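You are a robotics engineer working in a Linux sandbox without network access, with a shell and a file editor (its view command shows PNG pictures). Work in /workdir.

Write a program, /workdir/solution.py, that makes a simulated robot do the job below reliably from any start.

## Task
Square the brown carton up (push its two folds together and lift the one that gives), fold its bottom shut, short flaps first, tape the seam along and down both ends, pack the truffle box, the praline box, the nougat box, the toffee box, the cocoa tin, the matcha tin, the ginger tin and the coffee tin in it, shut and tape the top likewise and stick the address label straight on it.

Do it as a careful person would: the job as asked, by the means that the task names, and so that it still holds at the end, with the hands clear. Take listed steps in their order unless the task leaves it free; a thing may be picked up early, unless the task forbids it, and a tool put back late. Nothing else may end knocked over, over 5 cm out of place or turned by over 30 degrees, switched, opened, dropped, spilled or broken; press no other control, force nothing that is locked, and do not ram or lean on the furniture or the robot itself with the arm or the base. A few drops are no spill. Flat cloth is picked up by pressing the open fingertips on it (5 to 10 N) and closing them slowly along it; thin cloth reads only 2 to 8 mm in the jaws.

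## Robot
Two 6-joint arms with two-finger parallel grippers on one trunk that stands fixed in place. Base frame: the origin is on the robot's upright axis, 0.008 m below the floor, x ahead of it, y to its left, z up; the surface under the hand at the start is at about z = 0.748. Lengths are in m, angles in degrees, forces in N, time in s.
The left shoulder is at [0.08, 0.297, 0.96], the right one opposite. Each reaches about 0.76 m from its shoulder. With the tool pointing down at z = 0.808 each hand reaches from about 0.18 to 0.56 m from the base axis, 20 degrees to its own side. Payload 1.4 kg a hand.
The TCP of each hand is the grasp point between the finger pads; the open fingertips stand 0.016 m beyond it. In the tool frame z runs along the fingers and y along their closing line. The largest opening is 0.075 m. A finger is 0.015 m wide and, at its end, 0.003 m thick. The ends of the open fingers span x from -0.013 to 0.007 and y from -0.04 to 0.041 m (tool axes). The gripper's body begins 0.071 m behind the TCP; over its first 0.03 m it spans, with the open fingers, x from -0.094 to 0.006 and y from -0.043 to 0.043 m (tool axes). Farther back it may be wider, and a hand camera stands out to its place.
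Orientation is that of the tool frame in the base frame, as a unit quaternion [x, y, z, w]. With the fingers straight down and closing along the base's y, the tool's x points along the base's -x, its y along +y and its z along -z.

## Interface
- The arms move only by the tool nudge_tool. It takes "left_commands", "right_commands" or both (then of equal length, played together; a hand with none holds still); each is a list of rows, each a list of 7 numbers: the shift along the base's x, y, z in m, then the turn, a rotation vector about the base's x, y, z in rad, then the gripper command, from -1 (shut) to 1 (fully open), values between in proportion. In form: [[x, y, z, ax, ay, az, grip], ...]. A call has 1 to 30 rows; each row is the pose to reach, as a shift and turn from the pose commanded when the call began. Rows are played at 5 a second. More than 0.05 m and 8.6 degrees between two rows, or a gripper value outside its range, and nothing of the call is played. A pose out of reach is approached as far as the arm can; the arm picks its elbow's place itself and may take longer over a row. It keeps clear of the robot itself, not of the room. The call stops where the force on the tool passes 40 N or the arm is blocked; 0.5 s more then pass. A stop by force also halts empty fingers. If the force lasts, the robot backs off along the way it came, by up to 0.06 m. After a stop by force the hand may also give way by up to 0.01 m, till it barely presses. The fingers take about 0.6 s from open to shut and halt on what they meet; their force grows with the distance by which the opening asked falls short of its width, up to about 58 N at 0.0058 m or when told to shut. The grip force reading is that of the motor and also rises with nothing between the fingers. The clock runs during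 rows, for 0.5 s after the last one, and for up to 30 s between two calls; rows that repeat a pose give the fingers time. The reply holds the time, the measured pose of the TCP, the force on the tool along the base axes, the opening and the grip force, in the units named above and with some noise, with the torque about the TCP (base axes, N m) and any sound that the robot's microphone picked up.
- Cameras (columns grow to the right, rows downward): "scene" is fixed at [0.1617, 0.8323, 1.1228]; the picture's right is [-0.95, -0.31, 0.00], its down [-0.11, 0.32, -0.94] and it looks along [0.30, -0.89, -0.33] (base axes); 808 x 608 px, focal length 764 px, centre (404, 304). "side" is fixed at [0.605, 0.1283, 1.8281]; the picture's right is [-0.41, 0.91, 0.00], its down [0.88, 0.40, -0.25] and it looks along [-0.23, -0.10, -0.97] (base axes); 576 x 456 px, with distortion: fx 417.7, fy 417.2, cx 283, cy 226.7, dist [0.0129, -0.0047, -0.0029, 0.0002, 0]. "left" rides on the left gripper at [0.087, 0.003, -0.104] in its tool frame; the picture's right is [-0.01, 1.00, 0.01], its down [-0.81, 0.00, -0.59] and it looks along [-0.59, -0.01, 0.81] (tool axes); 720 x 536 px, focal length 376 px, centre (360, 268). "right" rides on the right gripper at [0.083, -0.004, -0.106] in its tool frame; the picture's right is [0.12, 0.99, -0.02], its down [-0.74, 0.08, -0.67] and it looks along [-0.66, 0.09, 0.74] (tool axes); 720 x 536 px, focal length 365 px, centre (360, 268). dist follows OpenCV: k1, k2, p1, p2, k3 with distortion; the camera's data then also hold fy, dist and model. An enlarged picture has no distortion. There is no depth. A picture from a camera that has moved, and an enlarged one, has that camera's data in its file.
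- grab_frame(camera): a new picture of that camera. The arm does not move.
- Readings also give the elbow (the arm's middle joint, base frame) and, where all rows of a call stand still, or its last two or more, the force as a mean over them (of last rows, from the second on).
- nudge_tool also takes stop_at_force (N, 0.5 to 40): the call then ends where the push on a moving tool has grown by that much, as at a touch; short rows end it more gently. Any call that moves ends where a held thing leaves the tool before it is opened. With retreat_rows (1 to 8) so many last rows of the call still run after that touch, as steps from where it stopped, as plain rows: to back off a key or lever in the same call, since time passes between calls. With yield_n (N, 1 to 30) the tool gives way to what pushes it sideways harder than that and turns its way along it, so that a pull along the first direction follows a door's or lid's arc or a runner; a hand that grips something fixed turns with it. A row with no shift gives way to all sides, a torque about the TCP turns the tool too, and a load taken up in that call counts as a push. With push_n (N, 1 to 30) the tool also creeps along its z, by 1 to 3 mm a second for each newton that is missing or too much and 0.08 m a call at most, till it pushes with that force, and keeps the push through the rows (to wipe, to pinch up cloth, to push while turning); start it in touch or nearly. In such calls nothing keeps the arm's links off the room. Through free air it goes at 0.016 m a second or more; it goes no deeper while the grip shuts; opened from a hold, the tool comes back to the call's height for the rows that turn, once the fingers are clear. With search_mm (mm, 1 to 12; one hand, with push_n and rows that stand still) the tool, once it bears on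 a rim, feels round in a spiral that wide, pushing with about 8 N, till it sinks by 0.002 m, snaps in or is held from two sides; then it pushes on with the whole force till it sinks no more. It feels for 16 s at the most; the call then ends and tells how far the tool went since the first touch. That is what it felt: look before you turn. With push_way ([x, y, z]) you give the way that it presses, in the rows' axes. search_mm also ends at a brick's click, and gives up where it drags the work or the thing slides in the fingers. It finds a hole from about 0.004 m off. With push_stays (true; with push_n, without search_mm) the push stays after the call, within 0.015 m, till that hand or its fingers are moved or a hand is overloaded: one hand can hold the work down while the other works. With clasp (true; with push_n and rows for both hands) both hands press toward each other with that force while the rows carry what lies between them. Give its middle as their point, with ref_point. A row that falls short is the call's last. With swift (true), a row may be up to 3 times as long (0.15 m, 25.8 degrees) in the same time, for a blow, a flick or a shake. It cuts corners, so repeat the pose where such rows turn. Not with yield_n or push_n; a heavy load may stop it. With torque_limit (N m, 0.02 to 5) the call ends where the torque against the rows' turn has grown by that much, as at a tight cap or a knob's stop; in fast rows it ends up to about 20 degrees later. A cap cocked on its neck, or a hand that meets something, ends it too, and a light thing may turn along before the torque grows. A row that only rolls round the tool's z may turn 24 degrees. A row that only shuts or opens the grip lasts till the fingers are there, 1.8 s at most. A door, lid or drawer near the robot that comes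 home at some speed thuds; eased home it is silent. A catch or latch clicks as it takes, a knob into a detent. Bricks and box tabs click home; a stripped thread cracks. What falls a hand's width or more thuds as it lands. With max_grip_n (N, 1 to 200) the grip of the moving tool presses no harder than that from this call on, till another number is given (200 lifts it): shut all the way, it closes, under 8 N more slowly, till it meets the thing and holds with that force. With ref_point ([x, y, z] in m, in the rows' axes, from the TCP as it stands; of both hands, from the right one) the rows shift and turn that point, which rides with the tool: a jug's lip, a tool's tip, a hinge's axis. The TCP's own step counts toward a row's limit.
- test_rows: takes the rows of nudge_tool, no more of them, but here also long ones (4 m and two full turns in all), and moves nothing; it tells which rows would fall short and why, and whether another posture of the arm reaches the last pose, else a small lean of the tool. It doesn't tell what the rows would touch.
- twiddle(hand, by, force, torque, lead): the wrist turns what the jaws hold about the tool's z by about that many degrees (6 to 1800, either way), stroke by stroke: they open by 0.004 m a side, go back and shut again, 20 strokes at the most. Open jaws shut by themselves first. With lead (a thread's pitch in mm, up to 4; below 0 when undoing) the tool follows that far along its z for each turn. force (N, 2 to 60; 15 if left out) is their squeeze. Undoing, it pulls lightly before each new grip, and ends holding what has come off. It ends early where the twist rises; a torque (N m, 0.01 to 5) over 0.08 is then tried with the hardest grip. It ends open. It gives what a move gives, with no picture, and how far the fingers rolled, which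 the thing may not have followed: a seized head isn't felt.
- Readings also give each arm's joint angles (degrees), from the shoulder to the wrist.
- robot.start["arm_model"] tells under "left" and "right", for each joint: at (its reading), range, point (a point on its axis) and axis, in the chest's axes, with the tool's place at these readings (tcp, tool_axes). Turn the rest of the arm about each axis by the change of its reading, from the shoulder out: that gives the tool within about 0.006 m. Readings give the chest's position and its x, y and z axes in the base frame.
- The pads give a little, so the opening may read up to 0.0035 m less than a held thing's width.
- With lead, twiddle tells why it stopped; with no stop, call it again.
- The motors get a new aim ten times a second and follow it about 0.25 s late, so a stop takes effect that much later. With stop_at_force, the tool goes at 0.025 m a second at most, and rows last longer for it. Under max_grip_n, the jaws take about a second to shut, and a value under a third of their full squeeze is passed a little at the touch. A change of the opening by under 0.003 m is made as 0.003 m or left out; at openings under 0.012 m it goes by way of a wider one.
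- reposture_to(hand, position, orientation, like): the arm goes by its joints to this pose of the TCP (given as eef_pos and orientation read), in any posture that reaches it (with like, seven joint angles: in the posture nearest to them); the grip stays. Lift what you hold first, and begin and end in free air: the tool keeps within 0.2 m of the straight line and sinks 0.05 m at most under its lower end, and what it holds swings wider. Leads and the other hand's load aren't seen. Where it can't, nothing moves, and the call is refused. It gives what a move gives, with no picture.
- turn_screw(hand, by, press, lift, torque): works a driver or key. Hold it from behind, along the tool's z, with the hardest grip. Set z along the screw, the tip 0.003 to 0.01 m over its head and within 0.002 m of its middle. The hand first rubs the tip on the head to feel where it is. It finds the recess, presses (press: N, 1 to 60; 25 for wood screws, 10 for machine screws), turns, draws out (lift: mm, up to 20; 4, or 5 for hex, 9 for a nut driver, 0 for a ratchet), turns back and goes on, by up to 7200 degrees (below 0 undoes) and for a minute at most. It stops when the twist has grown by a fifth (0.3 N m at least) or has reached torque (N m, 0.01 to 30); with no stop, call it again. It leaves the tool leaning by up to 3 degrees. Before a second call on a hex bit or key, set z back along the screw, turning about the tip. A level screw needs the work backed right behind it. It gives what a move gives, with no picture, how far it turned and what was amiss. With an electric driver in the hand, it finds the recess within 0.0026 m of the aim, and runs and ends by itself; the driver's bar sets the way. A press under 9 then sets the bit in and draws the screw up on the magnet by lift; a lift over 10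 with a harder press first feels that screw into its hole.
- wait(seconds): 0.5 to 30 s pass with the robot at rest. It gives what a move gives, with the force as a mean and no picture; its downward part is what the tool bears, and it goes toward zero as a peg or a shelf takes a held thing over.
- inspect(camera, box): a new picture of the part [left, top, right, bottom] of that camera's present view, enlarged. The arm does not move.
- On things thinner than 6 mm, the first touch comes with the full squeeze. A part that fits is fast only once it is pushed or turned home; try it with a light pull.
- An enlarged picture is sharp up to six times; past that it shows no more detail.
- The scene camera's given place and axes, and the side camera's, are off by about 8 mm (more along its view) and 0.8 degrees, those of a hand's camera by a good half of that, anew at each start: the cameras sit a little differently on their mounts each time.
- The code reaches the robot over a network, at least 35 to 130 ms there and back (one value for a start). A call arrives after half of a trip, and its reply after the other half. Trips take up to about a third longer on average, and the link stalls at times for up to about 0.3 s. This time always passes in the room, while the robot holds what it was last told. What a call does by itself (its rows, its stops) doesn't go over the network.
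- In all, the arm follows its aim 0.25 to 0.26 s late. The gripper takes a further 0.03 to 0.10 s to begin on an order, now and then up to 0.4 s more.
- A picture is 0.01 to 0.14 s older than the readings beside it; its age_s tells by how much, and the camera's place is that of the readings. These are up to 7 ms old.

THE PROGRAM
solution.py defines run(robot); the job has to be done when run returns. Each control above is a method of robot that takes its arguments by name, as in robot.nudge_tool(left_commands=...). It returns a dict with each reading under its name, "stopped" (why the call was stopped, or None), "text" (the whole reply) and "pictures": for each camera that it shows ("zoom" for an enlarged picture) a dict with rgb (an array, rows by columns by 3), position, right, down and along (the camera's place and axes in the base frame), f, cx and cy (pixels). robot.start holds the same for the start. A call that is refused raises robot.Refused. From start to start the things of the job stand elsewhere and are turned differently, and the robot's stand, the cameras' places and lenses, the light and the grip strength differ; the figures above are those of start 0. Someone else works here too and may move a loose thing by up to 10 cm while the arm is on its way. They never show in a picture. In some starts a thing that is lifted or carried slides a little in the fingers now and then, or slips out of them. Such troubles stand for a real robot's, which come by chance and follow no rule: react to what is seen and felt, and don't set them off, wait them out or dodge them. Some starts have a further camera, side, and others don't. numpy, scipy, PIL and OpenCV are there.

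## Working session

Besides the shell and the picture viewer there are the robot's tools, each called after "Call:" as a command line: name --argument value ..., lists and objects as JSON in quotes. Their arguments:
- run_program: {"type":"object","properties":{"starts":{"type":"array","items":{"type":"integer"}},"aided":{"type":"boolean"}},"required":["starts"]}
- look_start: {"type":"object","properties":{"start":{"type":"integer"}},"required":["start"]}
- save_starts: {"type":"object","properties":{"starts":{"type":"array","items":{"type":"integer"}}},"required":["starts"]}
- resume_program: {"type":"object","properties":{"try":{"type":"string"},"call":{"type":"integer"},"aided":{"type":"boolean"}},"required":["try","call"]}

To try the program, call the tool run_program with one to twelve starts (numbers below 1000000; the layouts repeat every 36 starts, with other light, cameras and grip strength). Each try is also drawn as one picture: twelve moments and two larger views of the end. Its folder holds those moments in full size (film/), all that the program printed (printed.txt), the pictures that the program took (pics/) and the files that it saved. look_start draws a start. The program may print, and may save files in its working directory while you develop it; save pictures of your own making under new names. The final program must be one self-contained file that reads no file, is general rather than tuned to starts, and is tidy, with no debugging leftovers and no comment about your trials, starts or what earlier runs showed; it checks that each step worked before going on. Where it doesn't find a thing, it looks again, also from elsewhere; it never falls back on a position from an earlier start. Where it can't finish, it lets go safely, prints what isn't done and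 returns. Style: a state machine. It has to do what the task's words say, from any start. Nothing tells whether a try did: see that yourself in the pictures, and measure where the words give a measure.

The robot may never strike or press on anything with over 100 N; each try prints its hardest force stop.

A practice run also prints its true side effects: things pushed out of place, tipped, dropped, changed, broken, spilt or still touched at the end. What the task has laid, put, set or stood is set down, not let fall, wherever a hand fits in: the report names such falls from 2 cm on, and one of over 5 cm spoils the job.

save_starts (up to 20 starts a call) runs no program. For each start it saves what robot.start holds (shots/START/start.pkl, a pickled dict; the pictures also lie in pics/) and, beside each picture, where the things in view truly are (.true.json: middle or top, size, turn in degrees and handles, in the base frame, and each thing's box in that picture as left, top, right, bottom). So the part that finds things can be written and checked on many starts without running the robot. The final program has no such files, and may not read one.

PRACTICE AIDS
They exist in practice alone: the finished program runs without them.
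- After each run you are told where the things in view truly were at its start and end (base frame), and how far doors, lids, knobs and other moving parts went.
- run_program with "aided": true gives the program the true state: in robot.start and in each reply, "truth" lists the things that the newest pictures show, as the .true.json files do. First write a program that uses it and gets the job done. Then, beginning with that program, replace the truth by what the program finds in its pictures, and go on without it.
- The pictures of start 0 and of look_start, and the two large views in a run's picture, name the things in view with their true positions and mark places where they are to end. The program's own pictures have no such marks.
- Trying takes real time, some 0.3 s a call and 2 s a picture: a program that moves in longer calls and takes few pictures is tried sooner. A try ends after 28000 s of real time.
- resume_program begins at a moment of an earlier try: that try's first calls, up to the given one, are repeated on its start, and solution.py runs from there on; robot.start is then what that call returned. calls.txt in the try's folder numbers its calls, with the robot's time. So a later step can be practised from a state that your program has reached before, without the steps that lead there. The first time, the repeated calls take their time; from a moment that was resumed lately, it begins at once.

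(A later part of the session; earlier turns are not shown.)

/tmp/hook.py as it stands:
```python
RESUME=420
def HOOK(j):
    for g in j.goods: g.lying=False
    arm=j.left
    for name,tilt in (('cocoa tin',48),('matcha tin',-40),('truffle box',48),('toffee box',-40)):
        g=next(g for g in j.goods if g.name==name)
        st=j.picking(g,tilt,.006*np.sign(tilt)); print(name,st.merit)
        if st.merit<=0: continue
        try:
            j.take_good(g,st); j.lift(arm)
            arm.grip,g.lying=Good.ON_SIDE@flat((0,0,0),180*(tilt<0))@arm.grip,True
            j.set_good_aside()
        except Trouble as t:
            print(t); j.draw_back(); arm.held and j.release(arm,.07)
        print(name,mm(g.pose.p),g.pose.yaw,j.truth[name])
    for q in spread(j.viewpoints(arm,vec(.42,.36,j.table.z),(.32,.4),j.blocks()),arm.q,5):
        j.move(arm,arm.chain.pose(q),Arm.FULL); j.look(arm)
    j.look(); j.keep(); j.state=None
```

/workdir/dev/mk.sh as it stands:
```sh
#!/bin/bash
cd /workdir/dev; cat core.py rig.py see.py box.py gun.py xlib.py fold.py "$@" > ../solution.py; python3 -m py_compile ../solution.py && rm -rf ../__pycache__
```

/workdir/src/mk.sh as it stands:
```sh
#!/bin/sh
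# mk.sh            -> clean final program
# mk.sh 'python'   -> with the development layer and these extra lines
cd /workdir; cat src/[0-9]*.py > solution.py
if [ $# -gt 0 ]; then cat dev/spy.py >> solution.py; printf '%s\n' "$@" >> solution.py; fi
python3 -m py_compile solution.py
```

```bash
cd /workdir; cat src/90_work.py
```

```text
# ---------------------------------------------------------------- working on the carton

FLOOR = BOARD - WALL
PLACES = [(Box, x, y, FLOOR) for x in (-.033, .033) for y in (.02, -.02)] + [(Tin, x, 0, FLOOR) for x in (-.033, .033)] + [
    (Tin, 0, y, FLOOR + Good.HEIGHT) for y in (.039, -.039)]
PACKING_RANGE, SHUTTING_RANGE = ((.42, .05), -120), (((.43, -.125), -47), ((.475, -.125), -47))


def tilts(place):
    """The tilts of the hand at which it fits between the short flaps, with a good at this place."""
    return (11, 13) if place[1] else (-8, -4)


class Worker(Mover):
    """Squares, folds, tapes, tips, packs and labels."""

    # where the work is done

    def either(self, plan, carton, least=0.):
        return finest(plan.best(arm, carton.pose, self.surroundings(), None, least) for arm in self.arms)

    def holding(self, carton, grip=gun_grip(True)):
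        """The left hand's steps while the gun goes along: it holds the flaps shut, then the carton steady."""
        steps = []
        for plan, part, wider in ((shutting_plan(), TAPING[:4], 0), (dab_plan(*STEADY), TAPING[3:], .02)):
            hand = np.vstack([hand_balls(.02) + (0, 0, 0, wider), self.gun.balls(grip.inv())])
            gun = Step(1, self.right, [rolling(grip, *k).within(carton.pose) for k in part], hand)
            steps.append(plan.best(self.left, carton.pose, self.fixed(), gun.swept))
        return steps

    def fit_for_taping(self, carton, least=0.):
        merit = self.room_for(carton)
        if merit > least:
            merit = min(merit, taping_plan().best(self.right, carton.pose, self.fixed(), None, least).merit)
        return min(merit, *(step.merit for step in self.holding(carton))) if merit > least else merit

    def fit_for_shutting(self, carton, least=0.):
        """How well the hands can fold and tape a carton that stands like this."""
        merit = self.fit_for_taping(carton, least)
        for plan in [*map(edge_plan, ENDS + SIDES), *map(squeeze_plan, ENDS)]:
            if merit > least:
                merit = min(merit, self.either(plan, carton, least).merit)
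        return merit

    def packing(self, carton, place, tilt, least=0.):
        return packing_plan(tilt, *place[1:], place[0] is Box).best(self.left, carton.pose, self.surroundings(), None, least)

    def fit_for_packing(self, carton, least=0.):
        merit = self.room_for(carton)
        for place in PLACES:
            if merit > least:
                merit = min(merit, finest(self.packing(carton, place, tilt, least / 2.5) for tilt in tilts(place)).merit * 2.5)
        return merit

    def work_place(self, carton, packing):
        """The best place for the carton to be shut in, or packed in. It is best amid the range that the arms allow."""
        fitness, (middle, usual), (far, turn) = (self.fit_for_packing, PACKING_RANGE, (2, 600)) if packing else (
            self.fit_for_shutting, SHUTTING_RANGE[carton.closed], (.25, 40))
        others, choices = np.vstack([self.gun.balls(self.gun.pose)[::4, :3]] + [good.pose.p for good in self.goods if not good.packed]), []
        for foot, change in product(self.grid((.28, .58), (-.22, .3), .015), np.linspace(-1, 1, 9) * (40 if packing else 12)):
            crowd = (Block(flat(foot, usual + change), (LONG / 2, SHORT / 2, 1)).distance(others) < .05).sum()
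            choices.append((1 - .05 * crowd - norm(foot[:2] - middle) / far - abs(change) / turn, (foot, usual + change)))
        place = pick_best(choices, lambda place, least: fitness(carton.placed(*place), least), .6)
        check(place, 'there is no place to work on the carton')
        return carton.placed(*place)

    # squaring

    def squaring(self, blocks):
        """Both hands' steps, and the carton as it will lie after them."""
        carton = self.carton
        fold = carton.pose @ (vec(-LONG / 2, 0, -WALL / 2) - heading(carton.corner) * SHORT / 2)
        base, start = flat((*fold[:2], self.table.z), carton.pose.yaw), round(carton.corner) if carton.corner > 6 else 2
        options = [[squaring_plan(arm.side, off, start).best(arm, base, self.table.blocks(.011) + blocks[1:]) for arm in self.arms]
                   for off in (0, -.02, .02, -.035, .035)]
        return (max(options, key=lambda steps: round(min(step.merit for step in steps) * 4 + .4)),
                carton.changed(None, 75).placed(base @ (X * .18), base.yaw, True))

    def course(self):
        """The room that it takes to square the flat carton, stand it up and work on it."""
        steps, carton = self.squaring(self.fixed())
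        check(min(step.merit for step in steps) > 0, 'the hands do not reach the folds')
        parts = [*steps, carton]
        while carton.lying:
            carton, steps, stages = self.next_rest(carton, self.places[0])
            parts += steps + stages
            check(len(parts) < 25, 'there is no way to stand the carton up')
        for a, b in zip([carton] + self.places, self.places):
            parts += [between(a.facing(b.pose.yaw), b, share) for share in (.25, .5, .75, 1)]
        return np.vstack([zone_of(*parts, wider=.012), [(*self.feeder.pose @ (-X * far), .03) for far in (.05, .09, .13)]])

    def open_up(self, harder):
        """Push the two folds together, lift the right one, and bend the walls over so that they stay up."""
        carton, (left, right) = self.carton, self.arms
        steps, opened = self.squaring(self.fixed())
        check(min(step.merit for step in steps) > 0, 'the hands do not reach the folds')
        self.make_room(zone_of(*steps))
        self.approach(*steps, opening=0)
        self.confirm_carton()
        ways = {step.arm: step.aims for step in steps}
        if carton.corner < 6:
            self.go({arm: (way[1] + Z * (self.table.z - (way[1].pose @ way[1].at)[2] - .004)).exerting(-Z * 4)
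                     for arm, way in ways.items()}, speed=.03, hold=2)
            ways = {arm: [aim + Z * ((arm.pose @ arm.aim.at)[2] - self.table.z) for aim in way] for arm, way in ways.items()}
        self.go({arm: way[1] for arm, way in ways.items()}, speed=.03, hold=1)
        self.settle(left, right, tolerance=.001)
        along = carton.pose.R[:, 0]
        self.go({arm: way[2].exerting() + along * arm.side * .006 for arm, way in ways.items()}, speed=.03, hold=1)
        for first, last, share in ((2, 3, .35), (2, 4, harder), (4, 7, 1)):
            self.go({arm: [aim.exerting(aim.force * share) for aim in way[first:last]] for arm, way in ways.items()}, speed=.035, hold=1)
            if abs((left.lag() - right.lag()) @ along) > .025:
                self.go({arm: [aim.exerting() for aim in way[last - 1::-1]] for arm, way in ways.items()}, speed=.05)
                raise Trouble('the folds did not give')
        self.go({arm: way[7:] for arm, way in ways.items()}, speed=.045, hold=15)
        self.go({right: [*ways[right][:-len(BENDING) - 1:-1], ways[right][-len(BENDING)] + along * .1]}, speed=.04)
        self.carton, self.likely = opened, [carton, opened.changed(None, 35).placed(opened.foot, carton.pose.yaw, True)]
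        self.back_off({left: -left.aim.pose.R[:, 2] * .03, right: Z * .05})

    def shearing(self, target, sides, shift, turn, least=0.):
        """Both hands' steps that shear the tube past square by two flaps and bring it back to a target, and its stages."""
        carton, steps = self.carton, []
        over, last = (139, 94) if carton.corner < 90 else (75, 87)
        start, end = (np.r_[k.foot, k.pose.yaw, corner] for k, corner in ((carton, carton.corner), (target, last)))
        middle = np.r_[end[:3] + shift, end[3] + turn, over]
        stages = [carton.changed(None, k[4]).placed(k[:3], k[3]) for k in (start, *np.linspace(start, middle, 5), *np.linspace(middle, end, 4)[1:])]
        merit, model = min(map(self.room_for, stages[3:])) * 2, Carton(corner=round(carton.corner))
        for arm, side in zip(self.arms, sides):
            if merit <= least:
                return [Step()], stages
            frames = [stage.hinge(side)[0] @ model.hinge(side)[0].inv() for stage in stages]
            other = Step(1, self.left, steps[0].aims[:2], steps[0].hand).swept if steps else None
            steps.append(pinch_plan(side, model.corner, (0,) * 8).best(arm, frames, self.surroundings(), other, least))
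            merit = min(merit, steps[-1].merit)
        steps[0].merit = min(merit, ease(gap_between(*(step.balls for step in steps)).min())) if merit > 0 else merit
        return steps, stages

    def true_up(self, target):
        """Bend the standing tube's creases till it stays square, and set it at a target. Tells whether the hands could."""
        choices = [(1 - math.hypot(x, y) * 2 - abs(turn + 30) / 300, (sides, vec(x, y, 0), turn)) for sides, x, y, turn in product(
            (('back', 'right'), ('back', 'front'), ('left', 'right'), ('left', 'front')), (-.04, 0, .04), (-.04, 0, .04), (0, -15, -30, -45))]
        choice = pick_best(choices, lambda choice, least: self.shearing(target, *choice, least)[0][0].merit, .7)
        if not choice:
            return False
        steps, stages = self.shearing(target, *choice)
        self.make_room(zone_of(*steps, *stages))
        self.pinch(*steps)
        self.carton, self.likely = stages[-1], [self.carton]
        self.go({step.arm: step.aims[2:6] for step in steps}, speed=.07, spin=25, hold=5)
        self.go({step.arm: step.aims[6:] for step in steps}, speed=.06, spin=20, hold=2)
        self.unpinch(*self.arms)
        return True

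    # folding

    def bend(self, side):
        """Press a flap down by its free edge."""
        carton = self.carton
        step = self.either(edge_plan(side, round(carton.folds[side])), carton)
        check(step.merit > 0, f'the hands cannot get at the {side} flap')
        arm, (above, first, *way) = step.arm, step.aims
        self.approach(step, opening=0)
        self.confirm_carton()
        self.go({arm: first.exerting(-Z * 2)}, speed=.03, hold=1)
        self.carton, self.likely = carton.changed(**{side: 65 if side in ENDS else 45}), [carton, carton.changed(**{side: 25})]
        jammed = False
        for i, aim in enumerate(way):
            lag = arm.lag()
            jammed = lag[2] < (-.018 if i < len(way) - 3 else -.03)
            if jammed:
                break
            lag[2] *= i > 2
            arm.urge(.8 * lag)
            self.go({arm: aim}, speed=.05, hold=1)
        arm.relax()
        self.go({arm: [arm.aim.exerting(), arm.aim.exerting() + Z * (above.pose.p[2] - arm.aim.pose.p[2])]}, speed=.045)
        return not jammed

    def crease(self, side, opening):
        """Squeeze a short flap against its wall, so that it stays down."""
        step = self.either(squeeze_plan(side), self.carton)
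        check(step.merit > 0, f'the hands cannot get at the {side} flap')
        arm, aims = step.arm, step.aims
        self.approach(step, opening=Arm.FULL)
        self.confirm_carton()
        self.go({arm: aims[1:3]}, speed=.05, hold=1)
        check(norm(arm.lag()) < .02, f'the jaws do not get over the {side} wall')
        for width in (.05, .03, opening, opening):
            self.go({arm: aims[3].exerting(opening=width)}, hold=3, max_grip_n=200)
        self.go({arm: [aim.exerting(opening=Arm.FULL) for aim in aims[2::-1]]}, speed=.035)
        self.carton, self.likely = self.carton.changed(**{side: 93}), [self.carton]

    # taping

    def press_roller(self, x, z, pitch, force):
        """Roll the gun to a point of the seam, pressing. The left hand pushes back against it."""
        left, right = self.arms
        aim = rolling(right.grip, x, z, pitch, force).within(self.carton.pose)
        backing, inward = left.aim.exerting(Z * left.aim.force[2] - aim.force * (.5, .5, 0)), unit(aim.force)
        right.urge(inward * (right.shift @ inward) * -.6)
        for _ in range(3):
            stopped, lag = self.go({right: aim, left: backing}, speed=.04, hold=1), right.lag()
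            astray = lag - inward * (lag @ inward)
            check(not stopped and abs(lag @ inward) < .025 and norm(astray) < .035, 'the roller left its course')
            right.urge(astray * .5)
            if norm(astray) < .012:
                return
        raise Trouble('the roller is stuck')

    def float_roller(self, pitch, *points):
        """Lead the roller through points close to the carton."""
        arm = self.right
        aims = [rolling(arm.grip, x, z, pitch).within(self.carton.pose) for x, z in points]
        self.go({arm: aims, self.left: self.left.aim.exerting(Z * self.left.aim.force[2])}, speed=.04, hold=1)
        for _ in range(4):
            if norm(arm.lag()) < .003:
                return
            arm.urge(arm.lag())
            self.play({arm: [arm.aim] * 2})
        check(norm(arm.lag()) < .008, 'the roller does not get round the edge')

    def shut_flaps(self, step):
        """The left hand comes down astride the gap between the long flaps and holds them shut."""
        carton, arm = self.carton, self.left
        gap = carton.pose.R[:, 1] * FLAP / 2 * (sin(carton.folds['front']) - sin(carton.folds['back']))
        aims = [aim + gap * share for aim, share in zip(step.aims, (1, 1, .5, 0, 0, 0))]
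        self.approach(Step(1, arm, aims, step.hand), opening=Arm.FULL)
        self.confirm_carton()
        self.go({arm: aims[1:]}, speed=.04, hold=2)
        check(arm.lag()[2] > -.012, 'the long flaps do not shut')
        self.carton, self.likely = carton.changed(**SHUT), [carton]
        shut = self.confirm_carton(.02)
        check(min(shut.folds[side] for side in SIDES) > 75, 'a long flap is not held down')
        self.carton = shut.changed(**SHUT)

    def roll_tape(self):
        """With the gun in the right hand: hold the long flaps shut and tape up one end, along the seam and down the other."""
        carton, (left, right), wide, high = self.carton, self.arms, AT_WALL + .005, ON_TOP + .004
        hold, steady = self.holding(carton, right.grip)
        check(min(hold.merit, steady.merit) > 0, 'the left hand cannot hold the flaps down')
        self.move(right, rolling(right.grip, *TAPING[0]).within(carton.pose).pose)
        check(right.width > Gun.WIDTHS[0], 'the tape gun slipped from the jaws')
        right.busy, self.heard = True, []
        self.shut_flaps(hold)
        self.float_roller(10, (wide, -TAB))
        for z in (-TAB, -.042, -.025, -.008):
            self.press_roller(AT_WALL, z, 10, -X * 5.5)
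        check('rip' in self.heard, 'the tape does not run')
        self.float_roller(10, (wide, -.008), (wide, .01), (.122, high), (.104, high))
        for point in ((.104, ON_TOP, 10), TAPING[3]):
            self.press_roller(*point, -Z * 6)
        self.back_off({left: Z * .03})
        self.dab(steady.aims[0].within(self.carton.pose @ carton.pose.inv()), 18)
        for point in (*TAPING[4:6], (-.08, ON_TOP, -42), TAPING[6]):
            self.press_roller(*point, -Z * 6)
        self.float_roller(-55, (-.1, high), (-.122, high), (-wide, .012))
        self.float_roller(-55, (-wide, -.01))
        for z in (-.01, -.026, -.042, -TAB):
            self.press_roller(-AT_WALL, z, -55, X * 6)
        self.cut_tape()
        self.back_off({left: Z * .03})
        self.move(left, raised(left, 45))
        self.back_off({right: Z * .08})
        right.busy = False

    def cut_tape(self):
        """Tip the gun onto its blade till the tape has parted, and draw it away."""
        (left, right), self.heard = self.arms, []
        for pitch, force in ((-47, 5), (-41, 6), (-40, 8), (-39, 10), (-38, 11)):
            if 'snap' not in self.heard:
                self.press_roller(-AT_WALL, -TAB, pitch, X * force)
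        right.relax()
        self.go({right: rolling(right.grip, -AT_WALL - .03, -TAB, -40).within(self.carton.pose),
                 left: left.aim.exerting(Z * left.aim.force[2])}, speed=.04, hold=1)

    def bare_spots(self):
        """At how many places of its course the tape is seen to be missing. The right hand looks round the far end for that."""
        carton, arm, end = self.carton, self.right, self.carton.hinge('right')[0]
        self.aim_camera(arm, end.p, lambda q: .06 * norm(q - arm.q) - unit(end.inv() @ arm.chain.pose(q) @ self.mounts[arm].p)[0])
        views, bare = [view for view in self.views if view.arm] + [self.look(arm)], 0
        for point, normal in [(vec(x, 0, BOARD), Z) for x in np.linspace(-.09, .09, 5)] + [
                (vec(side * (LONG / 2 + BOARD), 0, z), X * side) for side in (1, -1) for z in (-.018, -.036)]:
            points, contrasts = carton.pose @ (point + np.outer((-.05, -.04, .04, .05, -.012, -.006, .006, .012), Y)), []
            for view in views:
                pixels = view.project(points)
                if unit(view.pose.p - points[-1]) @ carton.pose.R @ normal > .35 and view.shows(points, pixels).all():
                    blueness = chroma(view.colours(pixels) * 170)[:, 1]
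                    contrasts.append(np.median(blueness[:4]) - np.median(blueness[4:]))
            bare += max(contrasts, default=1) < .18
        return bare

    def dab(self, aim, force):
        """The left fingertips come down on a point and press."""
        self.travel({self.left: aim.pose + Z * .015}, self.blocks(), 0, .012)
        self.settle(self.left)
        self.go({self.left: [aim.exerting(-Z * 2), aim.exerting(-Z * force)]}, speed=.04, hold=2)

    # turning the carton over

    def tipping(self, start, goal, least=0.):
        """Both hands' steps to lift the carton by two points off its middle and lay it on its side."""
        first, last = start.pose @ PIVOT, goal.pose @ vec(0, -PIVOT[1], -WALL - PIVOT[2])
        tall, ahead = math.hypot(SHORT / 2 + BOARD - PIVOT[1], WALL + FLAP + PIVOT[2]), -goal.pose.R[:, 2]
        foot = vec(*last[:2], self.table.z) - ahead * tall * .45
        points = [first, vec(*first[:2], self.table.z + tall + .004), foot + Z * (tall + .01)]
        points += [foot + tall * (Z * cos(a) + ahead * sin(a)) - Z * .004 for a in (5, 15, 27)] + [last - Z * .003]
        frames = [flat(point, (goal if i > 1 else start).pose.yaw) for i, point in enumerate(points)]
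        return [pivot_plan(arm.side).best(arm, frames, self.surroundings(), None, least) for arm in self.arms]

    def tip_over(self, target):
        """Lay the carton, which stands on its open flaps, on its side with those toward the robot, or first slide it round for that."""
        start, model = self.carton, Carton(closed=True)

        def merit(choice, least):
            goal = model.placed(*choice, True)
            value = self.room_for(goal)
            if value > least:
                value = min(value, *(step.merit for step in self.tipping(start, goal, least)))
            if value > least:
                value = min(value, self.fit_for_standing(goal, target, least))
            return value

        choices = [(1 - norm(foot - start.foot) * 2 - abs(turn) / 250, (foot + heading(start.pose.yaw + turn + 90) * .04, start.pose.yaw + turn))
                   for foot in self.grid((.3, .6), (-.2, .2), .03) for turn in range(-75, 16, 15)]
        choice = pick_best(choices, merit, .65)
        if start.pose.yaw > -60 and (not choice or merit(choice, 0) < .4):
            return self.slide(self.sliding_goal(start, lambda goal, _: (start.pose.yaw - goal.pose.yaw) / 50))
        check(choice, 'there is no room to turn the carton over')
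        goal = model.placed(*choice, True)
        steps = self.tipping(start, goal)
        self.make_room(zone_of(goal, start.placed((start.foot + goal.foot) / 2, (start.pose.yaw + choice[1]) / 2)))
        inward = {step.arm: [step.arm.side * (goal if i > 1 else start).pose.R[:, 0] for i in range(7)] for step in steps}
        self.approach(*(Step(1, step.arm, [step.aims[0] + inward[step.arm][0] * -.02]) for step in steps), opening=0)
        self.confirm_carton()
        self.go({step.arm: [step.aims[0], step.aims[0].exerting(inward[step.arm][0] * 8)] for step in steps}, speed=.04, hold=2)
        self.carton, self.likely = goal, [start]
        self.go({step.arm: [aim.exerting(way * 8 + Z * .45) for aim, way in zip(step.aims, inward[step.arm])] for step in steps},
                speed=.05, spin=15, hold=2)
        self.go({step.arm: [step.aims[-1], step.aims[-1] + inward[step.arm][-1] * -.025] for step in steps}, speed=.04)

    # packing

    def enter(self, place, tilt, opening=None):
        """Bring the left hand over a place in the carton. Returns its aims, for the carton as it is seen from there."""
        step = self.packing(self.carton, place, tilt)
        check(step.merit > 0, 'the hand does not get into the carton')
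        self.approach(step, opening=opening)
        thought, self.carton = self.carton, self.confirm_carton(.025)
        return [aim.within(self.carton.pose @ thought.pose.inv()) for aim in step.aims]

    def thread(self, aims):
        """Lead the left hand through aims one by one, making up for what it strays sideways."""
        for aim in aims:
            self.go({self.left: aim}, speed=.07, hold=1)
            self.left.urge(self.left.lag() * (.6, .6, 0))

    def stow(self, good, place, tilt):
        """Put a good in its place in the carton."""
        arm = self.left
        self.take_good(good, self.picking(good, tilt, OFF_MIDDLE))
        self.lift(arm)
        aims = self.enter(place, tilt)
        check(arm.width > good.WIDTHS[0], f'the {good.name} slipped from the jaws')
        self.thread(aims[:4] + [aims[4] + Z * .02])
        if arm.lag()[2] < -.01:
            self.blocked[place] += 1
            if self.blocked[place] < 3:
                self.thread(aims[3::-1])
                raise Trouble(f'something lies where the {good.name} is to go')
        else:
            self.go({arm: aims[4] + Z * (.004 + arm.lag()[2])}, speed=.04, hold=1)
        self.release(arm, arm.width + .009)
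        good.packed = True
        self.thread(aims[5:6])
        self.shove(aims)

    def shove(self, aims):
        """Push a box that the hand is over against the long wall, and leave the carton."""
        if aims[6:]:
            self.jaws(self.left, 0)
            self.thread(aims[6:8])
            self.go({self.left: aims[8]}, speed=.04, hold=1)
            self.left.relax()
            self.go({self.left: aims[8].toward(aims[7], .5)}, speed=.06)
        self.thread(aims[3::-1])

    # labelling

    def labelling(self, carton, least=0.):
        """A merit; the steps that take the label, lay it on a long flap and hold it there; its place on the carton and in the jaws."""
        blocks, best = self.surroundings(), (least,)
        for skew, turn in product(range(-60, 31, 15), (1, -1)):
            take = label_plan(skew * turn, turn, False).best(self.right, self.feeder.pose + Z * (Feeder.HEIGHT + .002), blocks + carton.blocks())
            worth = min(take.merit * 1.4, 1) * (1.6 - abs(skew) / 200)
            for place in (flat((0, y, BOARD), yaw) for y, yaw in product((-.04, .04), (180, 0)) if worth > 0):
                lay = label_plan(skew * turn, turn, True).best(self.right, carton.pose @ place, blocks + carton.blocks(SIDES), None, best[0] / worth)
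                if lay.merit > 0:
                    hold = dab_plan(tuple((place @ (X * .035))[:2].round(3))).best(self.left, carton.pose, blocks, lay.swept)
                    if worth * min(lay.merit, hold.merit) > best[0]:
                        best = worth * min(lay.merit, hold.merit), take, lay, hold, place, label_grip(skew * turn, turn, 0, 0)
        return best

    def take_label(self, step):
        arm = self.right
        self.aim_camera(arm, self.feeder.pose.p + Z * Feeder.HEIGHT, lambda q: norm(q - arm.solve(step.aims[0].pose)[0]))
        slip = self.confirm(self.feeder, arm)
        near, there, *off = (aim.within(slip) for aim in step.aims)
        self.approach(Step(1, arm, [near, there], step.hand), opening=.036)
        self.go({arm: there}, speed=.04, hold=1)
        check(norm(arm.lag()) < .008, 'the jaws do not get onto the label')
        self.settle(arm, tries=2)
        self.play({arm: [there.exerting(opening=opening) for opening in (.028, .02, .012, 0, 0, 0, 0)]}, max_grip_n=200)
        self.go({arm: off}, speed=.04, hold=1)

    def stick_label(self, take, lay, hold, place, grip):
        """Take the label from its feeder, lay it on the carton and press it down."""
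        left, right = self.arms
        if not right.held:
            self.take_label(take)
            right.held, right.grip = Label('label'), grip
        self.move(right, lay.aims[0].pose + Z * .02)
        self.go({right: lay.aims[0]}, speed=.04, hold=1)
        self.settle(right)
        self.go({right: lay.aims[1:-3]}, speed=.03, hold=1)
        right.held, right.busy = None, True
        self.dab(hold.aims[0], 6)
        self.jaws(right, .012, hold=3)
        self.go({right: lay.aims[-3:]}, speed=.03)
        left.busy, right.busy = True, False
        self.move(right, raised(right, -35))
        left.busy = False
        for along in (.018, 0, -.018, -.038):
            self.back_off({left: Z * .025})
            press = dab_plan(tuple((place @ (X * along))[:2].round(3))).best(left, self.carton.pose, self.surroundings())
            check(press.merit > 0, 'the hand cannot press the label down')
            self.dab(press.aims[0], 6)
        self.back_off({left: Z * .025})
```

```bash
cd /workdir; cat src/91_job.py; cat dev/spy.py; tail -20 runs/078_start15/printed.txt; cat runs/077_start15/index.txt | tail -3
```

```text
# ---------------------------------------------------------------- the job

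class Job(Worker):
    """The state machine. Each state does one step, or finds it done, and names the next state."""
    STEPS = ('squaring the carton', 'folding its bottom', 'taping its bottom', 'packing the goods', 'folding its top',
             'taping its top', 'sticking the label on')
    WAY_OUT = {'give_up': 'clear_hands', 'return_gun': 'clear_hands', 'clear_hands': None}

    def __init__(self, robot):
        super().__init__(robot)
        self.state, self.done, self.visits, self.failures = 'survey', 0, Counter(), Counter()
        self.resume, self.given_up, self.creased, self.jams = None, False, set(), 0

    @property
    def stage(self):
        """What visits and failures are counted by."""
        return self.state, self.done, sum(good.packed for good in self.goods)

    def observe(self):
        likely, self.likely = self.likely, []
        return self.see_carton(*likely)

    @property
    def place(self):
        """Where the carton is to stand for the step at hand."""
        return self.places[np.clip(self.done - 2, 0, 2)]

    def set_right(self, fitness):
        """Slide the carton back to its place if it has strayed too far. Tells whether it had."""
        strayed = fitness(self.carton) < .35 * fitness(self.place)
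        if strayed:
            self.slide(self.carton.placed(self.place.foot, self.place.pose.yaw))
            self.observe()
        return strayed

    def survey(self):
        views = self.calibrate()
        missing = [thing for thing in [self.card, self.feeder, self.gun, *self.goods] if not self.find(thing, views)]
        for thing in missing:
            arm = self.left if isinstance(thing, Good) else self.right
            if thing is not self.card:
                self.search(thing, arm, self.carton.foot + vec(.05, arm.side * .33, 0))
        return 'prepare'

    def prepare(self):
        """While the carton lies flat, put the gun and the goods out of the way of the work."""
        self.places = [self.work_place(Carton(closed=closed), packing) for closed, packing in ((False, False), (True, True), (True, False))]
        zone = self.course()
        self.reserved = np.vstack([zone, zone_of(*self.places, wider=.06)])
        if self.make_room(zone):
            return 'prepare'
        if not self.gun_turned:
            self.turn_gun(zone)
        return 'square'

    def square(self):
        carton = self.observe()
        if not carton.lying or carton.corner > 45:
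            return 'stand'
        self.open_up(1.25 + .15 * min(self.failures[self.stage], 2))
        return 'square'

    def stand(self):
        """Bring the carton upright and square to where it can be shut."""
        carton = self.carton
        if carton.lying and carton.corner < 45:
            return 'square'
        if not carton.lying and abs(carton.corner - 90) < 6 and self.fit_for_shutting(carton) > .5 * self.fit_for_shutting(self.place):
            self.done, self.creased, self.jams = max(self.done, 1), set(), 0
            return 'fold'
        if carton.lying or carton.closed or not self.true_up(self.place):
            self.carry_toward(self.place)
        self.observe()
        return 'stand'

    def fold(self):
        carton = self.carton
        if carton.lying:
            return 'stand'
        if self.set_right(self.fit_for_shutting):
            return 'fold'
        standing = [side for side, fold in carton.folds.items() if fold < (45 if side in ENDS else 36)]
        fresh = [side for side in ENDS if side not in self.creased and side not in standing]
        if standing and standing[0] in ENDS:
            self.bend(standing[0])
        elif fresh:
            self.crease(fresh[0], .012 if carton.closed or self.jams else .017)
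            self.creased.add(fresh[0])
        elif not standing:
            self.done = 5 if carton.closed else 2
            return 'tape'
        elif not self.bend(standing[0]):
            self.creased, self.jams = set(), self.jams + 1
        self.observe()
        return 'fold'

    def tape(self):
        if self.set_right(self.fit_for_taping):
            return 'tape'
        self.make_room(zone_of(taping_plan().best(self.right, self.carton.pose, self.fixed())))
        if self.gun_step(self.gun.pose, True).merit <= 0:
            self.turn_gun()
        self.take_gun(True)
        self.roll_tape()
        return 'check_tape'

    def check_tape(self):
        if self.right.held:
            self.lay_gun(self.gun.pose)
        carton = self.observe()
        if min(carton.folds[side] for side in SIDES) < 78:
            return 'fold'
        if self.bare_spots():
            print('The tape is missing in places.')
            if self.visits[self.stage] < 3 + self.failures[('tape', *self.stage[1:])]:
                return 'tape'
        self.done = 6 if carton.closed else 3
        return 'label' if carton.closed else 'gather'

    def gather(self):
        """Fetch the far goods while the carton is not in the arm's way."""
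        far = [good for good in self.by_distance(self.goods) if norm((good.pose.p - self.left.chain.base)[:2]) > .52]
        if not far:
            return 'turn_over'
        self.shift_good(far[0], zone_of(self.place, wider=.02))
        return 'gather'

    def turn_over(self):
        if self.observe().closed:
            return 'set_up'
        self.tip_over(self.place)
        return 'turn_over'

    def set_up(self):
        """Bring the carton, open end up, to where it can be packed."""
        if not self.carton.lying and self.fit_for_packing(self.carton) > .65 * self.fit_for_packing(self.place):
            return 'pack'
        self.carry_toward(self.place)
        self.observe()
        return 'set_up'

    def pack(self):
        waiting = [good for good in self.goods if not good.packed]
        if not waiting:
            self.observe()
            self.done = 4
            return 'stand'
        place = PLACES[-len(waiting)]
        goods = self.by_distance(good for good in waiting if isinstance(good, place[0]))
        merits = {tilt: self.packing(self.carton, place, tilt).merit for tilt in tilts(place)}
        if max(merits.values()) <= 0:
            return 'set_up'
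        for beside in PLACES[:-len(waiting)] if self.blocked[place] else ():
            if beside[:2] == (Box, place[1]):
                aims = self.enter(beside, max(merits, key=merits.get), 0)
                self.thread(aims[:4])
                self.shove(aims)
        choices = [(merit, (good, tilt)) for tilt, merit in merits.items() if merit > .6 * max(merits.values())
                   for good in goods if not good.lying]
        choice = pick_best(choices, lambda choice, least: self.picking(*choice, OFF_MIDDLE, least=max(least, .3)).merit)
        if choice:
            self.stow(choice[0], place, choice[1])
        else:
            self.shift_good(goods[0])
        return 'pack'

    def label(self):
        merit, *how = self.labelling(self.observe())
        if merit < (.1 if self.visits[self.stage] > 2 else .4):
            self.slide(self.sliding_goal(self.carton, lambda goal, least: self.labelling(goal, least)[0]))
            return 'label'
        self.stick_label(*how)
        carton, label = self.observe(), Label('label')
        check(label.refine(self.views, carton.pose @ how[3]), 'the label is not on the carton')
        if abs(wrap(label.pose.yaw - carton.pose.yaw, 180)) > 8:
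            print('The label is stuck on askew.')
        self.done = 7
        return 'return_gun'

    @property
    def gun_is_back(self):
        home = self.gun_home
        return not home or not self.right.held and norm(self.gun.pose.p - home.p) < .04 and angle(self.gun.pose.R, home.R) < 23

    def return_gun(self):
        if self.gun_is_back:
            return 'clear_hands'
        pose, merit = self.home_for_gun(self.carton)
        if not self.right.held and self.gun_step(self.gun.pose, False).merit <= 0:
            self.turn_gun()
        elif merit > .3:
            if not self.right.held:
                self.take_gun(False)
            self.lay_gun(pose)
            self.confirm(self.gun, self.right)
        else:
            self.slide(self.sliding_goal(self.observe(), lambda goal, _: self.home_for_gun(goal)[1] * 1.5))
            self.observe()
        return 'return_gun'

    def clear_hands(self):
        self.travel({arm: raised(arm, arm.side * 30) for arm in self.arms if not arm.held}, self.blocks(), Arm.FULL)
        return None

    def draw_back(self):
        """After a trouble: take all force off, let go of what is not carried, and raise the hands."""
        for arm in self.arms:
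            arm.relax()
            arm.aim, arm.busy = Aim(arm.pose), False
            if arm.held and arm.width < arm.held.WIDTHS[0]:
                arm.held = None
        self.go({arm: arm.aim.exerting(opening=None if arm.held else min(arm.width + .02, Arm.FULL)) for arm in self.arms}, hold=2)
        for arm in self.arms:
            start, other = arm.aim.pose, self.other(arm).balls()
            least = min(gap_between(arm.balls(), other)[0] - .005, -.005)
            way = list(takewhile(lambda pose: arm.reach(pose) > 0 and gap_between(arm.balls(arm.solve(pose)[0]), other)[0] > least, (
                start.back(.02 * (not arm.held)) + Z * z for z in np.linspace(0, max(TABLE_ABOUT + .22 - start.p[2], .05), 9))))
            if way:
                self.go({arm: way}, speed=.07)
        return 'take_stock' if self.table and not self.given_up else self.resume

    def take_stock(self):
        if self.left.held:
            self.set_good_aside()
        self.observe()
        return self.resume

    def give_up(self):
        """Put down whatever the hands hold."""
        if self.left.held:
            self.set_good_aside()
        if self.right.held is self.gun:
            self.lay_gun(self.gun.pose)
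        return 'return_gun' if self.table else None

    def step(self):
        """Do one state. One that fails is taken up again; one that keeps failing leads to the way out."""
        state, stage = self.state, self.stage
        self.visits[stage] += 1
        try:
            check(self.visits[stage] < 30, 'there is no headway')
            self.state = getattr(self, state)()
        except (Trouble, ValueError, ArithmeticError, cv2.error) as trouble:
            print(f'{state}: {trouble}')
            self.failures[stage] += 1
            if state not in ('draw_back', 'take_stock'):
                self.resume = 'check_tape' if state == 'tape' else state
            if self.failures[stage] > 5:
                self.resume, self.given_up = self.resume and self.WAY_OUT.get(self.resume, 'give_up'), True
            self.state = self.resume if state == 'draw_back' else 'draw_back'

    def run(self):
        while self.state:
            self.step()
        left = self.STEPS[self.done:] + ('putting the tape gun back',) * (not self.gun_is_back)
        print('Not done: ' + ', '.join(left) + '.' if left else 'The carton is packed, taped and labelled.')


def run(robot):
    Job(robot).run()


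# ================================================================ development layer
import glob, io, os, pickle, time, traceback
np.set_printoptions(precision=3, suppress=True, linewidth=170)


def dumps(x):
    class P(pickle.Pickler):
        def persistent_id(s, o):
            if isinstance(o, type) and globals().get(o.__name__) is o and o.__name__ != 'Counter':
                return o.__name__
            if isinstance(o, Colour):
                return next((k for k in ('BROWN', 'RED', 'AMBER', 'NAVY', 'DARK', 'WHITE', 'CREAM') if globals()[k] is o), None)
    f = io.BytesIO(); P(f, 4).dump(x); return f.getvalue()


def load(path):
    class U(pickle.Unpickler):
        def persistent_load(s, k): return globals()[k]
    return U(open(path, 'rb')).load()


shout = print
if '__file__' not in globals() or 'dev' not in __file__:
    def print(*a, **k): shout(*a, file=open('log.txt', 'a'))


def mm(v): return '(' + ','.join('%.0f' % (k * 1e3) for k in v) + ')'


class Spy(Job):
    LOUD = ()

    def __init__(s, robot):
        s.n, s.truth, s.G, s.t, s.cpu = 0, {}, Pose(), 0, time.process_time()
        s.note(robot.start)
        super().__init__(robot)

    def note(s, r):
        s.t = r.get('time', s.t)
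        s.truth.update({t['name']: dict(t, n=s.n) for t in r.get('truth') or []})

    def call(s, name, **k):
        s.n += 1
        r = super().call(name, **k); s.note(r)
        if name == 'nudge_tool':
            s.extra += [l for l in r['text'].split('\n') if not (l.startswith(('left_', 'right_', 'chest', 'time', 'stops so far')) or 'joints allow' in l)]
            open('truths.pkl', 'ab').write(pickle.dumps((s.n, s.truth, [(a.q, a.width, a.force, a.nominal.solve(Pose(a.command.p + k[a.name + '_commands'][-1][:3], Rotation.from_rotvec(k[a.name + '_commands'][-1][3:6]).as_matrix() @ a.command.R))[0] + a.errors[:6] if a.name + '_commands' in k else None, a.bias) for a in s.arms])))
        return r

    def play(s, rows, **k):
        s.extra = []
        stopped = super().play(rows, **k)
        who = [f.name for f in traceback.extract_stack()[:-1] if f.name not in ('play', 'go', 'call', 'follow', 'move', 'approach')][-2:]
        line = '#%d %.0fs %s ' % (s.n, s.t, '.'.join(who)) + ' '.join(
            '%s%s e%s F%s w%.0f' % (a.name[0], mm(a.pose @ a.aim.at - Z * (s.table.z if s.table else 0)), mm(-a.lag()), mm(a.force / 1e3), a.width * 1e3)
            for a in rows) + ' | ' + s.carton_truth() + (' !! %s %s' % (stopped or '', s.extra) if s.extra or stopped else '')
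        open('trace.txt', 'a').write(line + '\n')
        if stopped or any('rip' not in e for e in s.extra): print('  !!', s.n, '.'.join(who), stopped, [e[:90] for e in s.extra])
        return stopped

    def true_carton(s):
        T, c = s.truth, s.carton
        if c is None or 'brown carton back wall' not in T: return None
        middle = s.G @ ((vec(*T['brown carton']['centre']) + T['brown carton back wall']['centre']) / 2)
        flaps = [t for k, t in T.items() if k.endswith('flap')]
        yaw = c.pose.yaw + wrap(T['brown carton']['yaw'] + s.G.yaw - c.pose.yaw, 180)
        c = c.placed(vec(*middle[:2], s.table.z), yaw, c.lying)
        near = {k: min(flaps, key=lambda t: norm(s.G @ vec(*t['pivot']) - c.hinge(k)[0].p)) for k in c.folds}
        return middle, yaw, T['brown carton']['tilt'], T['brown carton left wall']['now'], {k: t['now'] for k, t in near.items()}, near

    def carton_truth(s):
        try:
            middle, yaw, tilt, corner, folds, _ = s.true_carton()
            return 'T%s y%.0f t%.0f c%.0f f%s' % (mm(middle - Z * s.table.z), yaw, tilt, corner, '/'.join('%.0f' % f for f in folds.values())) + '?' * (s.n - min(s.truth[k]['n'] for k in ('brown carton', 'brown carton back wall', 'brown carton left wall')) > 3)
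        except Exception:
            return ''

    def look(s, arm=None):
        view = super().look(arm); view.name = '%d%s' % (s.n, arm.name[0] if arm else 's')
        d = dict(view.__dict__, rgb=cv2.imencode('.png', view.rgb, [cv2.IMWRITE_PNG_COMPRESSION, 1])[1], arm=arm and arm.name)
        os.makedirs('v', exist_ok=True); open('v/%s.pkl' % view.name, 'wb').write(dumps((d, s.truth)))
        return view

    def calibrate(s):
        views = super().calibrate()
        t = s.truth.get('brown carton')
        if t:
            s.G = flat(s.carton.foot, s.carton.pose.yaw) @ flat((vec(*t['centre']) + s.truth['brown carton back wall']['centre']) / 2 * (1, 1, 0) + Z * t['foot_top_z'][0], t['yaw']).inv()
            print('gauge', mm(s.G @ s.carton.foot - s.carton.foot), '%.1f' % s.G.yaw)
        return views

    def true_pose(s, thing):
        t = s.truth.get({'tape gun': 'red tape gun', 'label feeder': 'address label'}.get(thing.name, thing.name))
        return t and flat(s.G @ vec(*t['centre']), t.get('yaw', 0) + s.G.yaw + 90 * (thing is s.feeder))

    def compare(s, thing, limit=0):
        t = s.true_pose(thing)
        if t and thing.pose:
            d, a = (thing.pose.p - t.p)[:2], 0 if isinstance(thing, Tin) else wrap(thing.pose.yaw - t.yaw, 90 if isinstance(thing, Box) else 360)
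            if norm(d) > limit or abs(a) > limit * 1e3: print('  #%d %s off %s %.0f' % (s.n, thing.name, mm(d), a))

    def find(s, thing, views):
        r = super().find(thing, views)
        s.compare(thing, .008) if r else print('  not found', thing.name)
        return r

    def confirm(s, thing, arm):
        try: return super().confirm(thing, arm)
        finally: s.compare(thing, .004)

    def fit_carton(s, views, guess):
        r = super().fit_carton(views, guess)
        open('fits.pkl', 'ab').write(dumps(([v.name for v in views], guess, s.table.z, s.G, s.truth, s.state)))
        s.fitted = max(getattr(s, 'fitted', (0, 0, 0)), (s.n, *r[:2]), key=lambda k: k[:2])
        return r

    def seen(s, tag):
        _, share, c = s.fitted
        print('  #%d %s %.2f %s y%.0f %s c%.0f f%s | %s' % (s.n, tag, share, mm(c.middle - Z * s.table.z), c.pose.yaw, 'LY' if c.lying else 'UP', c.corner,
                                                          '/'.join('%.0f' % f for f in c.folds.values()), s.carton_truth()))

    def see_carton(s, *others):
        try: return super().see_carton(*others)
        finally: s.seen('see')

    def confirm_carton(s, *a):
        try: return super().confirm_carton(*a)
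        except Trouble:
            s.seen('CONF'); raise

    def bare_spots(s):
        r = super().bare_spots(); print('  #%d bare %d facing %.2f' % (s.n, r, unit(s.right.pose @ s.mounts[s.right].p - s.carton.hinge('right')[0].p) @ s.carton.pose.R[:, 0])); return r

    def course(s):
        print('  places', [mm(p.foot[:2]) + '%.0f' % p.pose.yaw for p in s.places]); return super().course()

    def step(s):
        was = s.state
        super().step(); s.keep()
        print('= %s -> %s #%d %.0fs cpu%.0f' % (was, s.state, s.n, s.t, time.process_time() - s.cpu), flush=True)
        if UNTIL(s): s.state = None

    def keep(s):
        robot, s.robot = s.robot, None
        open('s%d.pkl' % s.n, 'wb').write(dumps(s)); s.robot = robot
        open('index.txt', 'a').write('%d %.2f %.4f %.4f\n' % (s.n, s.t, *s.left.read_pose.p[:2]))


def resumed(robot):
    r = robot.start
    for path in sorted(glob.glob('/workdir/runs/*/index.txt'), reverse=True):
        for l in open(path):
            n, t, x, y = map(float, l.split())
            if abs(t - r['time']) < 8 and abs(x - r['left_eef_pos'][0]) + abs(y - r['left_eef_pos'][1]) < .015 and n == RESUME:
                job = load(os.path.dirname(path) + '/s%d.pkl' % n); job.robot, job.cpu = robot, time.process_time(); job.note(r); job.heard = []; [a.read(r) for a in job.arms]
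                print('resumed', path[14:-10], n)
                return job
    raise Exception('no state')


def run(robot):
    job = resumed(robot) if robot.start['time'] > 1 else Spy(robot)
    HOOK(job)
    job.run()
    shout('done', job.done, dict(job.failures), job.n)


def HOOK(job): pass
def UNTIL(job): return False
RESUME = 0
Traceback (most recent call last):
  File "solution.py", line 2873, in run
    job = resumed(robot) if robot.start['time'] > 1 else Spy(robot)
          ~~~~~~~^^^^^^^
  File "solution.py", line 2869, in resumed
    raise Exception('no state')
Exception: no state
405 666.70 0.6975 0.2062
420 695.00 0.3365 0.2026
420 695.00 0.3365 0.2026
```

```bash
cd /workdir; ls runs/078_start15; tail -3 runs/078_start15/calls.txt; head -5 runs/077_start15/calls.txt; tail -3 runs/077_start15/trace.txt; grep -n "def righting_plan" -A22 src/6_plans.py; grep -n "def picking_plan" -A22 src/6_plans.py; sed -n '/def lift/,/def release/p' src/8_moving.py
```

```text
calls.txt
film
film.png
printed.txt
solution.py
418 685.4 s nudge_tool
419 686.8 s nudge_tool
420 688.7 s nudge_tool
1 2.5 s nudge_tool
2 2.5 s grab_frame
3 2.7 s grab_frame
4 5.0 s nudge_tool
5 5.1 s grab_frame
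#418 692s put_down.lower l(352,205,15) e(-5,3,-3) F(0,0,1) w46 | T(485,-119,131) y-46 t90 c88 f93/92/90/90?
#419 693s put_down.release l(353,205,16) e(-4,3,-3) F(-1,1,1) w64 | T(485,-119,131) y-46 t90 c88 f93/92/90/90?
#420 695s put_down.back_off l(357,204,85) e(-0,2,-4) F(-0,1,-2) w64 | T(485,-119,131) y-46 t90 c88 f93/92/90/90?
288:def righting_plan():
289-    """In a lying good's frame: the jaws take it aslant, from the side of its lid, so that they can stand it up."""
290-    grips = [Good.ON_SIDE @ good_grip(tilt, .006) @ tip_at(PAD, rot(Z, roll), PAD) for tilt, roll in ((50, 0), (40, 180))]
291-    return Plan(((0, [Aim(grip.back(.02) + Z * .04), Aim(grip)]) for grip in grips), .066)
292-
293-
294-@cache
295-def packing_plan(tilt, x, y, z, square):
296-    """In the carton's frame: a good goes down between the flaps to its place, in five aims.
297-
298-    Then the hand rises off it. By a box it comes down again on the side of the carton's middle, and pushes it to the wall.
299-    """
300-    def way(yaw, cant, entry):
301-        grip, out = flat((0, 0, 0), yaw) @ good_grip(tilt, OFF_MIDDLE), np.sign(y)
302-        path = [(y / 2 + entry / 1200, FLAP + .02 - z, entry), (y, 0, cant + 200 * y * square)]
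303-        path = [*np.linspace(*path, 5), (y, .034, path[1][2])]
304-        path += [(out * far, high, cant + 200 * out * far) for far, high in ((-.018, .034), (-.018, .004), (.036, .004)) if square]
305-        return [Aim(tip_at(vec(x, across, z + high) + grip @ TIP, rot(X, lean) @ grip.R)) for across, high, lean in path]
306-
307-    yaws = (0, 180) if square else (-20, -10, 0, 10, 20, 160, 170, 180, 190, 200)
308-    return Plan(((abs(cant) / 30 + abs(entry) / 200 + abs(wrap(yaw, 180)) / 100, way(yaw, cant, entry)) for yaw, cant, entry in product(
309-        yaws, (-4, 0, 4) if square else (-8, -4, 0, 4, 8), range(-30, 31, 10))), .056, Carton(closed=True).blocks())
310-
279:def picking_plan(square, tilt, short=0., askew=False):
280-    """In a good's frame: from above to the grip. A box is taken by its faces, unless that may be askew."""
281-    grip = good_grip(tilt, short)
282-    yaws = range(0, 360, 90 if square and not askew else 10)
283-    return Plan(((square * abs(wrap(yaw, 90)) / 25, [Aim(pose).within(flat((0, 0, 0), yaw)) for pose in (grip.back(.02) + Z * .035, grip)])
284-                 for yaw in yaws), .066)
285-
286-
287-@cache
288-def righting_plan():
289-    """In a lying good's frame: the jaws take it aslant, from the side of its lid, so that they can stand it up."""
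290-    grips = [Good.ON_SIDE @ good_grip(tilt, .006) @ tip_at(PAD, rot(Z, roll), PAD) for tilt, roll in ((50, 0), (40, 180))]
291-    return Plan(((0, [Aim(grip.back(.02) + Z * .04), Aim(grip)]) for grip in grips), .066)
292-
293-
294-@cache
295-def packing_plan(tilt, x, y, z, square):
296-    """In the carton's frame: a good goes down between the flaps to its place, in five aims.
297-
298-    Then the hand rises off it. By a box it comes down again on the side of the carton's middle, and pushes it to the wall.
299-    """
300-    def way(yaw, cant, entry):
301-        grip, out = flat((0, 0, 0), yaw) @ good_grip(tilt, OFF_MIDDLE), np.sign(y)
    def lift(self, arm):
        self.back_off({arm: Z * .04 - arm.aim.pose.R[:, 2] * .015}, .06)
        check(arm.width > arm.held.WIDTHS[0], f'the {arm.held.name} slipped from the jaws')

    def lower(self, step):
        """Bring what a hand holds down along a step, until it rests."""
        arm = step.arm
        self.go({arm: [*step.aims[1:-1], step.aims[-1] + Z * .007]}, speed=.08, hold=1)
        if arm.lag()[2] < -.011:
            self.go({arm: step.aims[-2::-1]})
            raise Trouble(f'something lies where the {arm.held.name} is to go')
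        self.settle(arm, tries=2)
        self.go({arm: step.aims[-1].exerting(-Z * (arm.held.WEIGHT + .8))}, speed=.03, hold=1)

    def release(self, arm, opening):
```

```bash
cd /workdir; sed -i 's/abs(t - r\[.time.\]) < 8 and abs(x - r\[.left_eef_pos.\]\[0\]) + abs(y - r\[.left_eef_pos.\]\[1\]) < .015/abs(t - r["time"]) < 25 and abs(x - r["left_eef_pos"][0]) + abs(y - r["left_eef_pos"][1]) < .03/' dev/spy.py; sed -i "s/raise Exception('no state')/raise Exception('no state %s %s' % (r['time'], r['left_eef_pos']))/" dev/spy.py; grep -n "no state" -B8 dev/spy.py | grep abs; src/mk.sh "$(cat /tmp/hook.py)"
```

```text
156-            if abs(t - r["time"]) < 25 and abs(x - r["left_eef_pos"][0]) + abs(y - r["left_eef_pos"][1]) < .03 and n == RESUME:
```

Call:
resume_program --try "077_start15" --call 420 --aided true

```text
start 15: the program crashed; ended at 689 s after 0 calls; force stops 0; side effects: none; picture: runs/079_start15/film.png
truly, at the start (base frame, m): brown carton middle [0.489, 0.029, 0.735], turned -80.0 degrees; truffle box middle [0.711, 0.058, 0.752], turned 112.0 degrees; brown carton inside top [0.445, 0.021, 0.817], turned -80.0 degrees; praline box middle [0.601, 0.381, 0.752], turned 154.0 degrees; nougat box middle [0.51, 0.219, 0.752], turned -12.0 degrees; toffee box middle [0.386, 0.269, 0.752], turned -41.0 degrees; cocoa tin middle [0.695, 0.206, 0.752], turned -115.0 degrees; matcha tin middle [0.776, 0.199, 0.752], turned 170.0 degrees; ginger tin middle [0.421, 0.415, 0.752], turned -55.0 degrees; coffee tin middle [0.481, 0.341, 0.752], turned 147.0 degrees; address label middle [0.571, -0.491, 0.809], turned -83.0 degrees; brown carton front bottom flap middle [0.399, 0.013, 0.735], turned to 0.0 degrees (shut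 90.0, open 0.0); brown carton left bottom flap middle [0.397, 0.048, 0.742], turned to 0.0 degrees (shut 90.0, open 0.0); brown carton back bottom flap middle [0.428, -0.144, 0.745], turned to 0.0 degrees (shut 90.0, open 0.0); brown carton right bottom flap middle [0.438, -0.178, 0.738], turned to -0.0 degrees (shut 90.0, open 0.0); brown carton left wall middle [0.483, 0.064, 0.742], turned to 2.0 degrees (shut 90.0, open 0.0)
truly, at the end (base frame, m): brown carton middle [0.418, -0.175, 0.865], turned -47.0 degrees; truffle box middle [0.637, 0.181, 0.752], turned 115.0 degrees; brown carton inside top [0.477, -0.119, 0.91], turned -47.0 degrees; praline box middle [0.339, 0.364, 0.752], turned 89.0 degrees; nougat box middle [0.356, 0.484, 0.752], turned -91.0 degrees; toffee box middle [0.386, 0.269, 0.752], turned -41.0 degrees; cocoa tin middle [0.445, 0.498, 0.752], turned -114.0 degrees; matcha tin middle [0.776, 0.199, 0.752], turned 170.0 degrees; ginger tin middle [0.421, 0.415, 0.752], turned -55.0 degrees; coffee tin middle [0.481, 0.341, 0.752], turned 146.0 degrees; address label middle [0.571, -0.491, 0.809], turned -83.0 degrees; brown carton front bottom flap middle [0.447, -0.147, 0.916], turned to 90.3 degrees (shut 90.0, open 0.0); brown carton left bottom flap middle [0.427, -0.067, 0.911], turned to 91.7 degrees (shut 90.0, open 0.0); brown carton right bottom flap middle [0.533, -0.177, 0.91], turned to 92.7 degrees (shut 90.0, open 0.0); brown carton back bottom flap middle [0.512, -0.096, 0.916], turned to 90.2 degrees (shut 90.0, open 0.0); brown carton left wall middle [0.4, -0.036, 0.865], turned to 87.6 degrees (shut 90.0, open 0.0)
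truly, parts that move: brown carton front bottom flap turns from 90 (shut) to 0 (open) degrees: 0 at the start, 0 to 90.3 on the way, 90.3 at the end; brown carton left bottom flap turns from 90 (shut) to 0 (open) degrees: 0 at the start, 0 to 91.7 on the way, 91.7 at the end; brown carton back bottom flap turns from 90 (shut) to 0 (open) degrees: 0 at the start, 0 to 90.2 on the way, 90.2 at the end; brown carton right bottom flap turns from 90 (shut) to 0 (open) degrees: -0 at the start, -0 to 92.7 on the way, 92.7 at the end; brown carton left wall turns from 90 (shut) to 0 (open) degrees: 2 at the start, 2 to 87.6 on the way, 87.6 at the end
Traceback (most recent call last):
  File "solution.py", line 2873, in run
    job = resumed(robot) if robot.start['time'] > 1 else Spy(robot)
          ~~~~~~~^^^^^^^
  File "solution.py", line 2869, in resumed
    raise Exception('no state %s %s' % (r['time'], r['left_eef_pos']))
Exception: no state 688.7 [0.5199, 0.2179, 0.8036]
```

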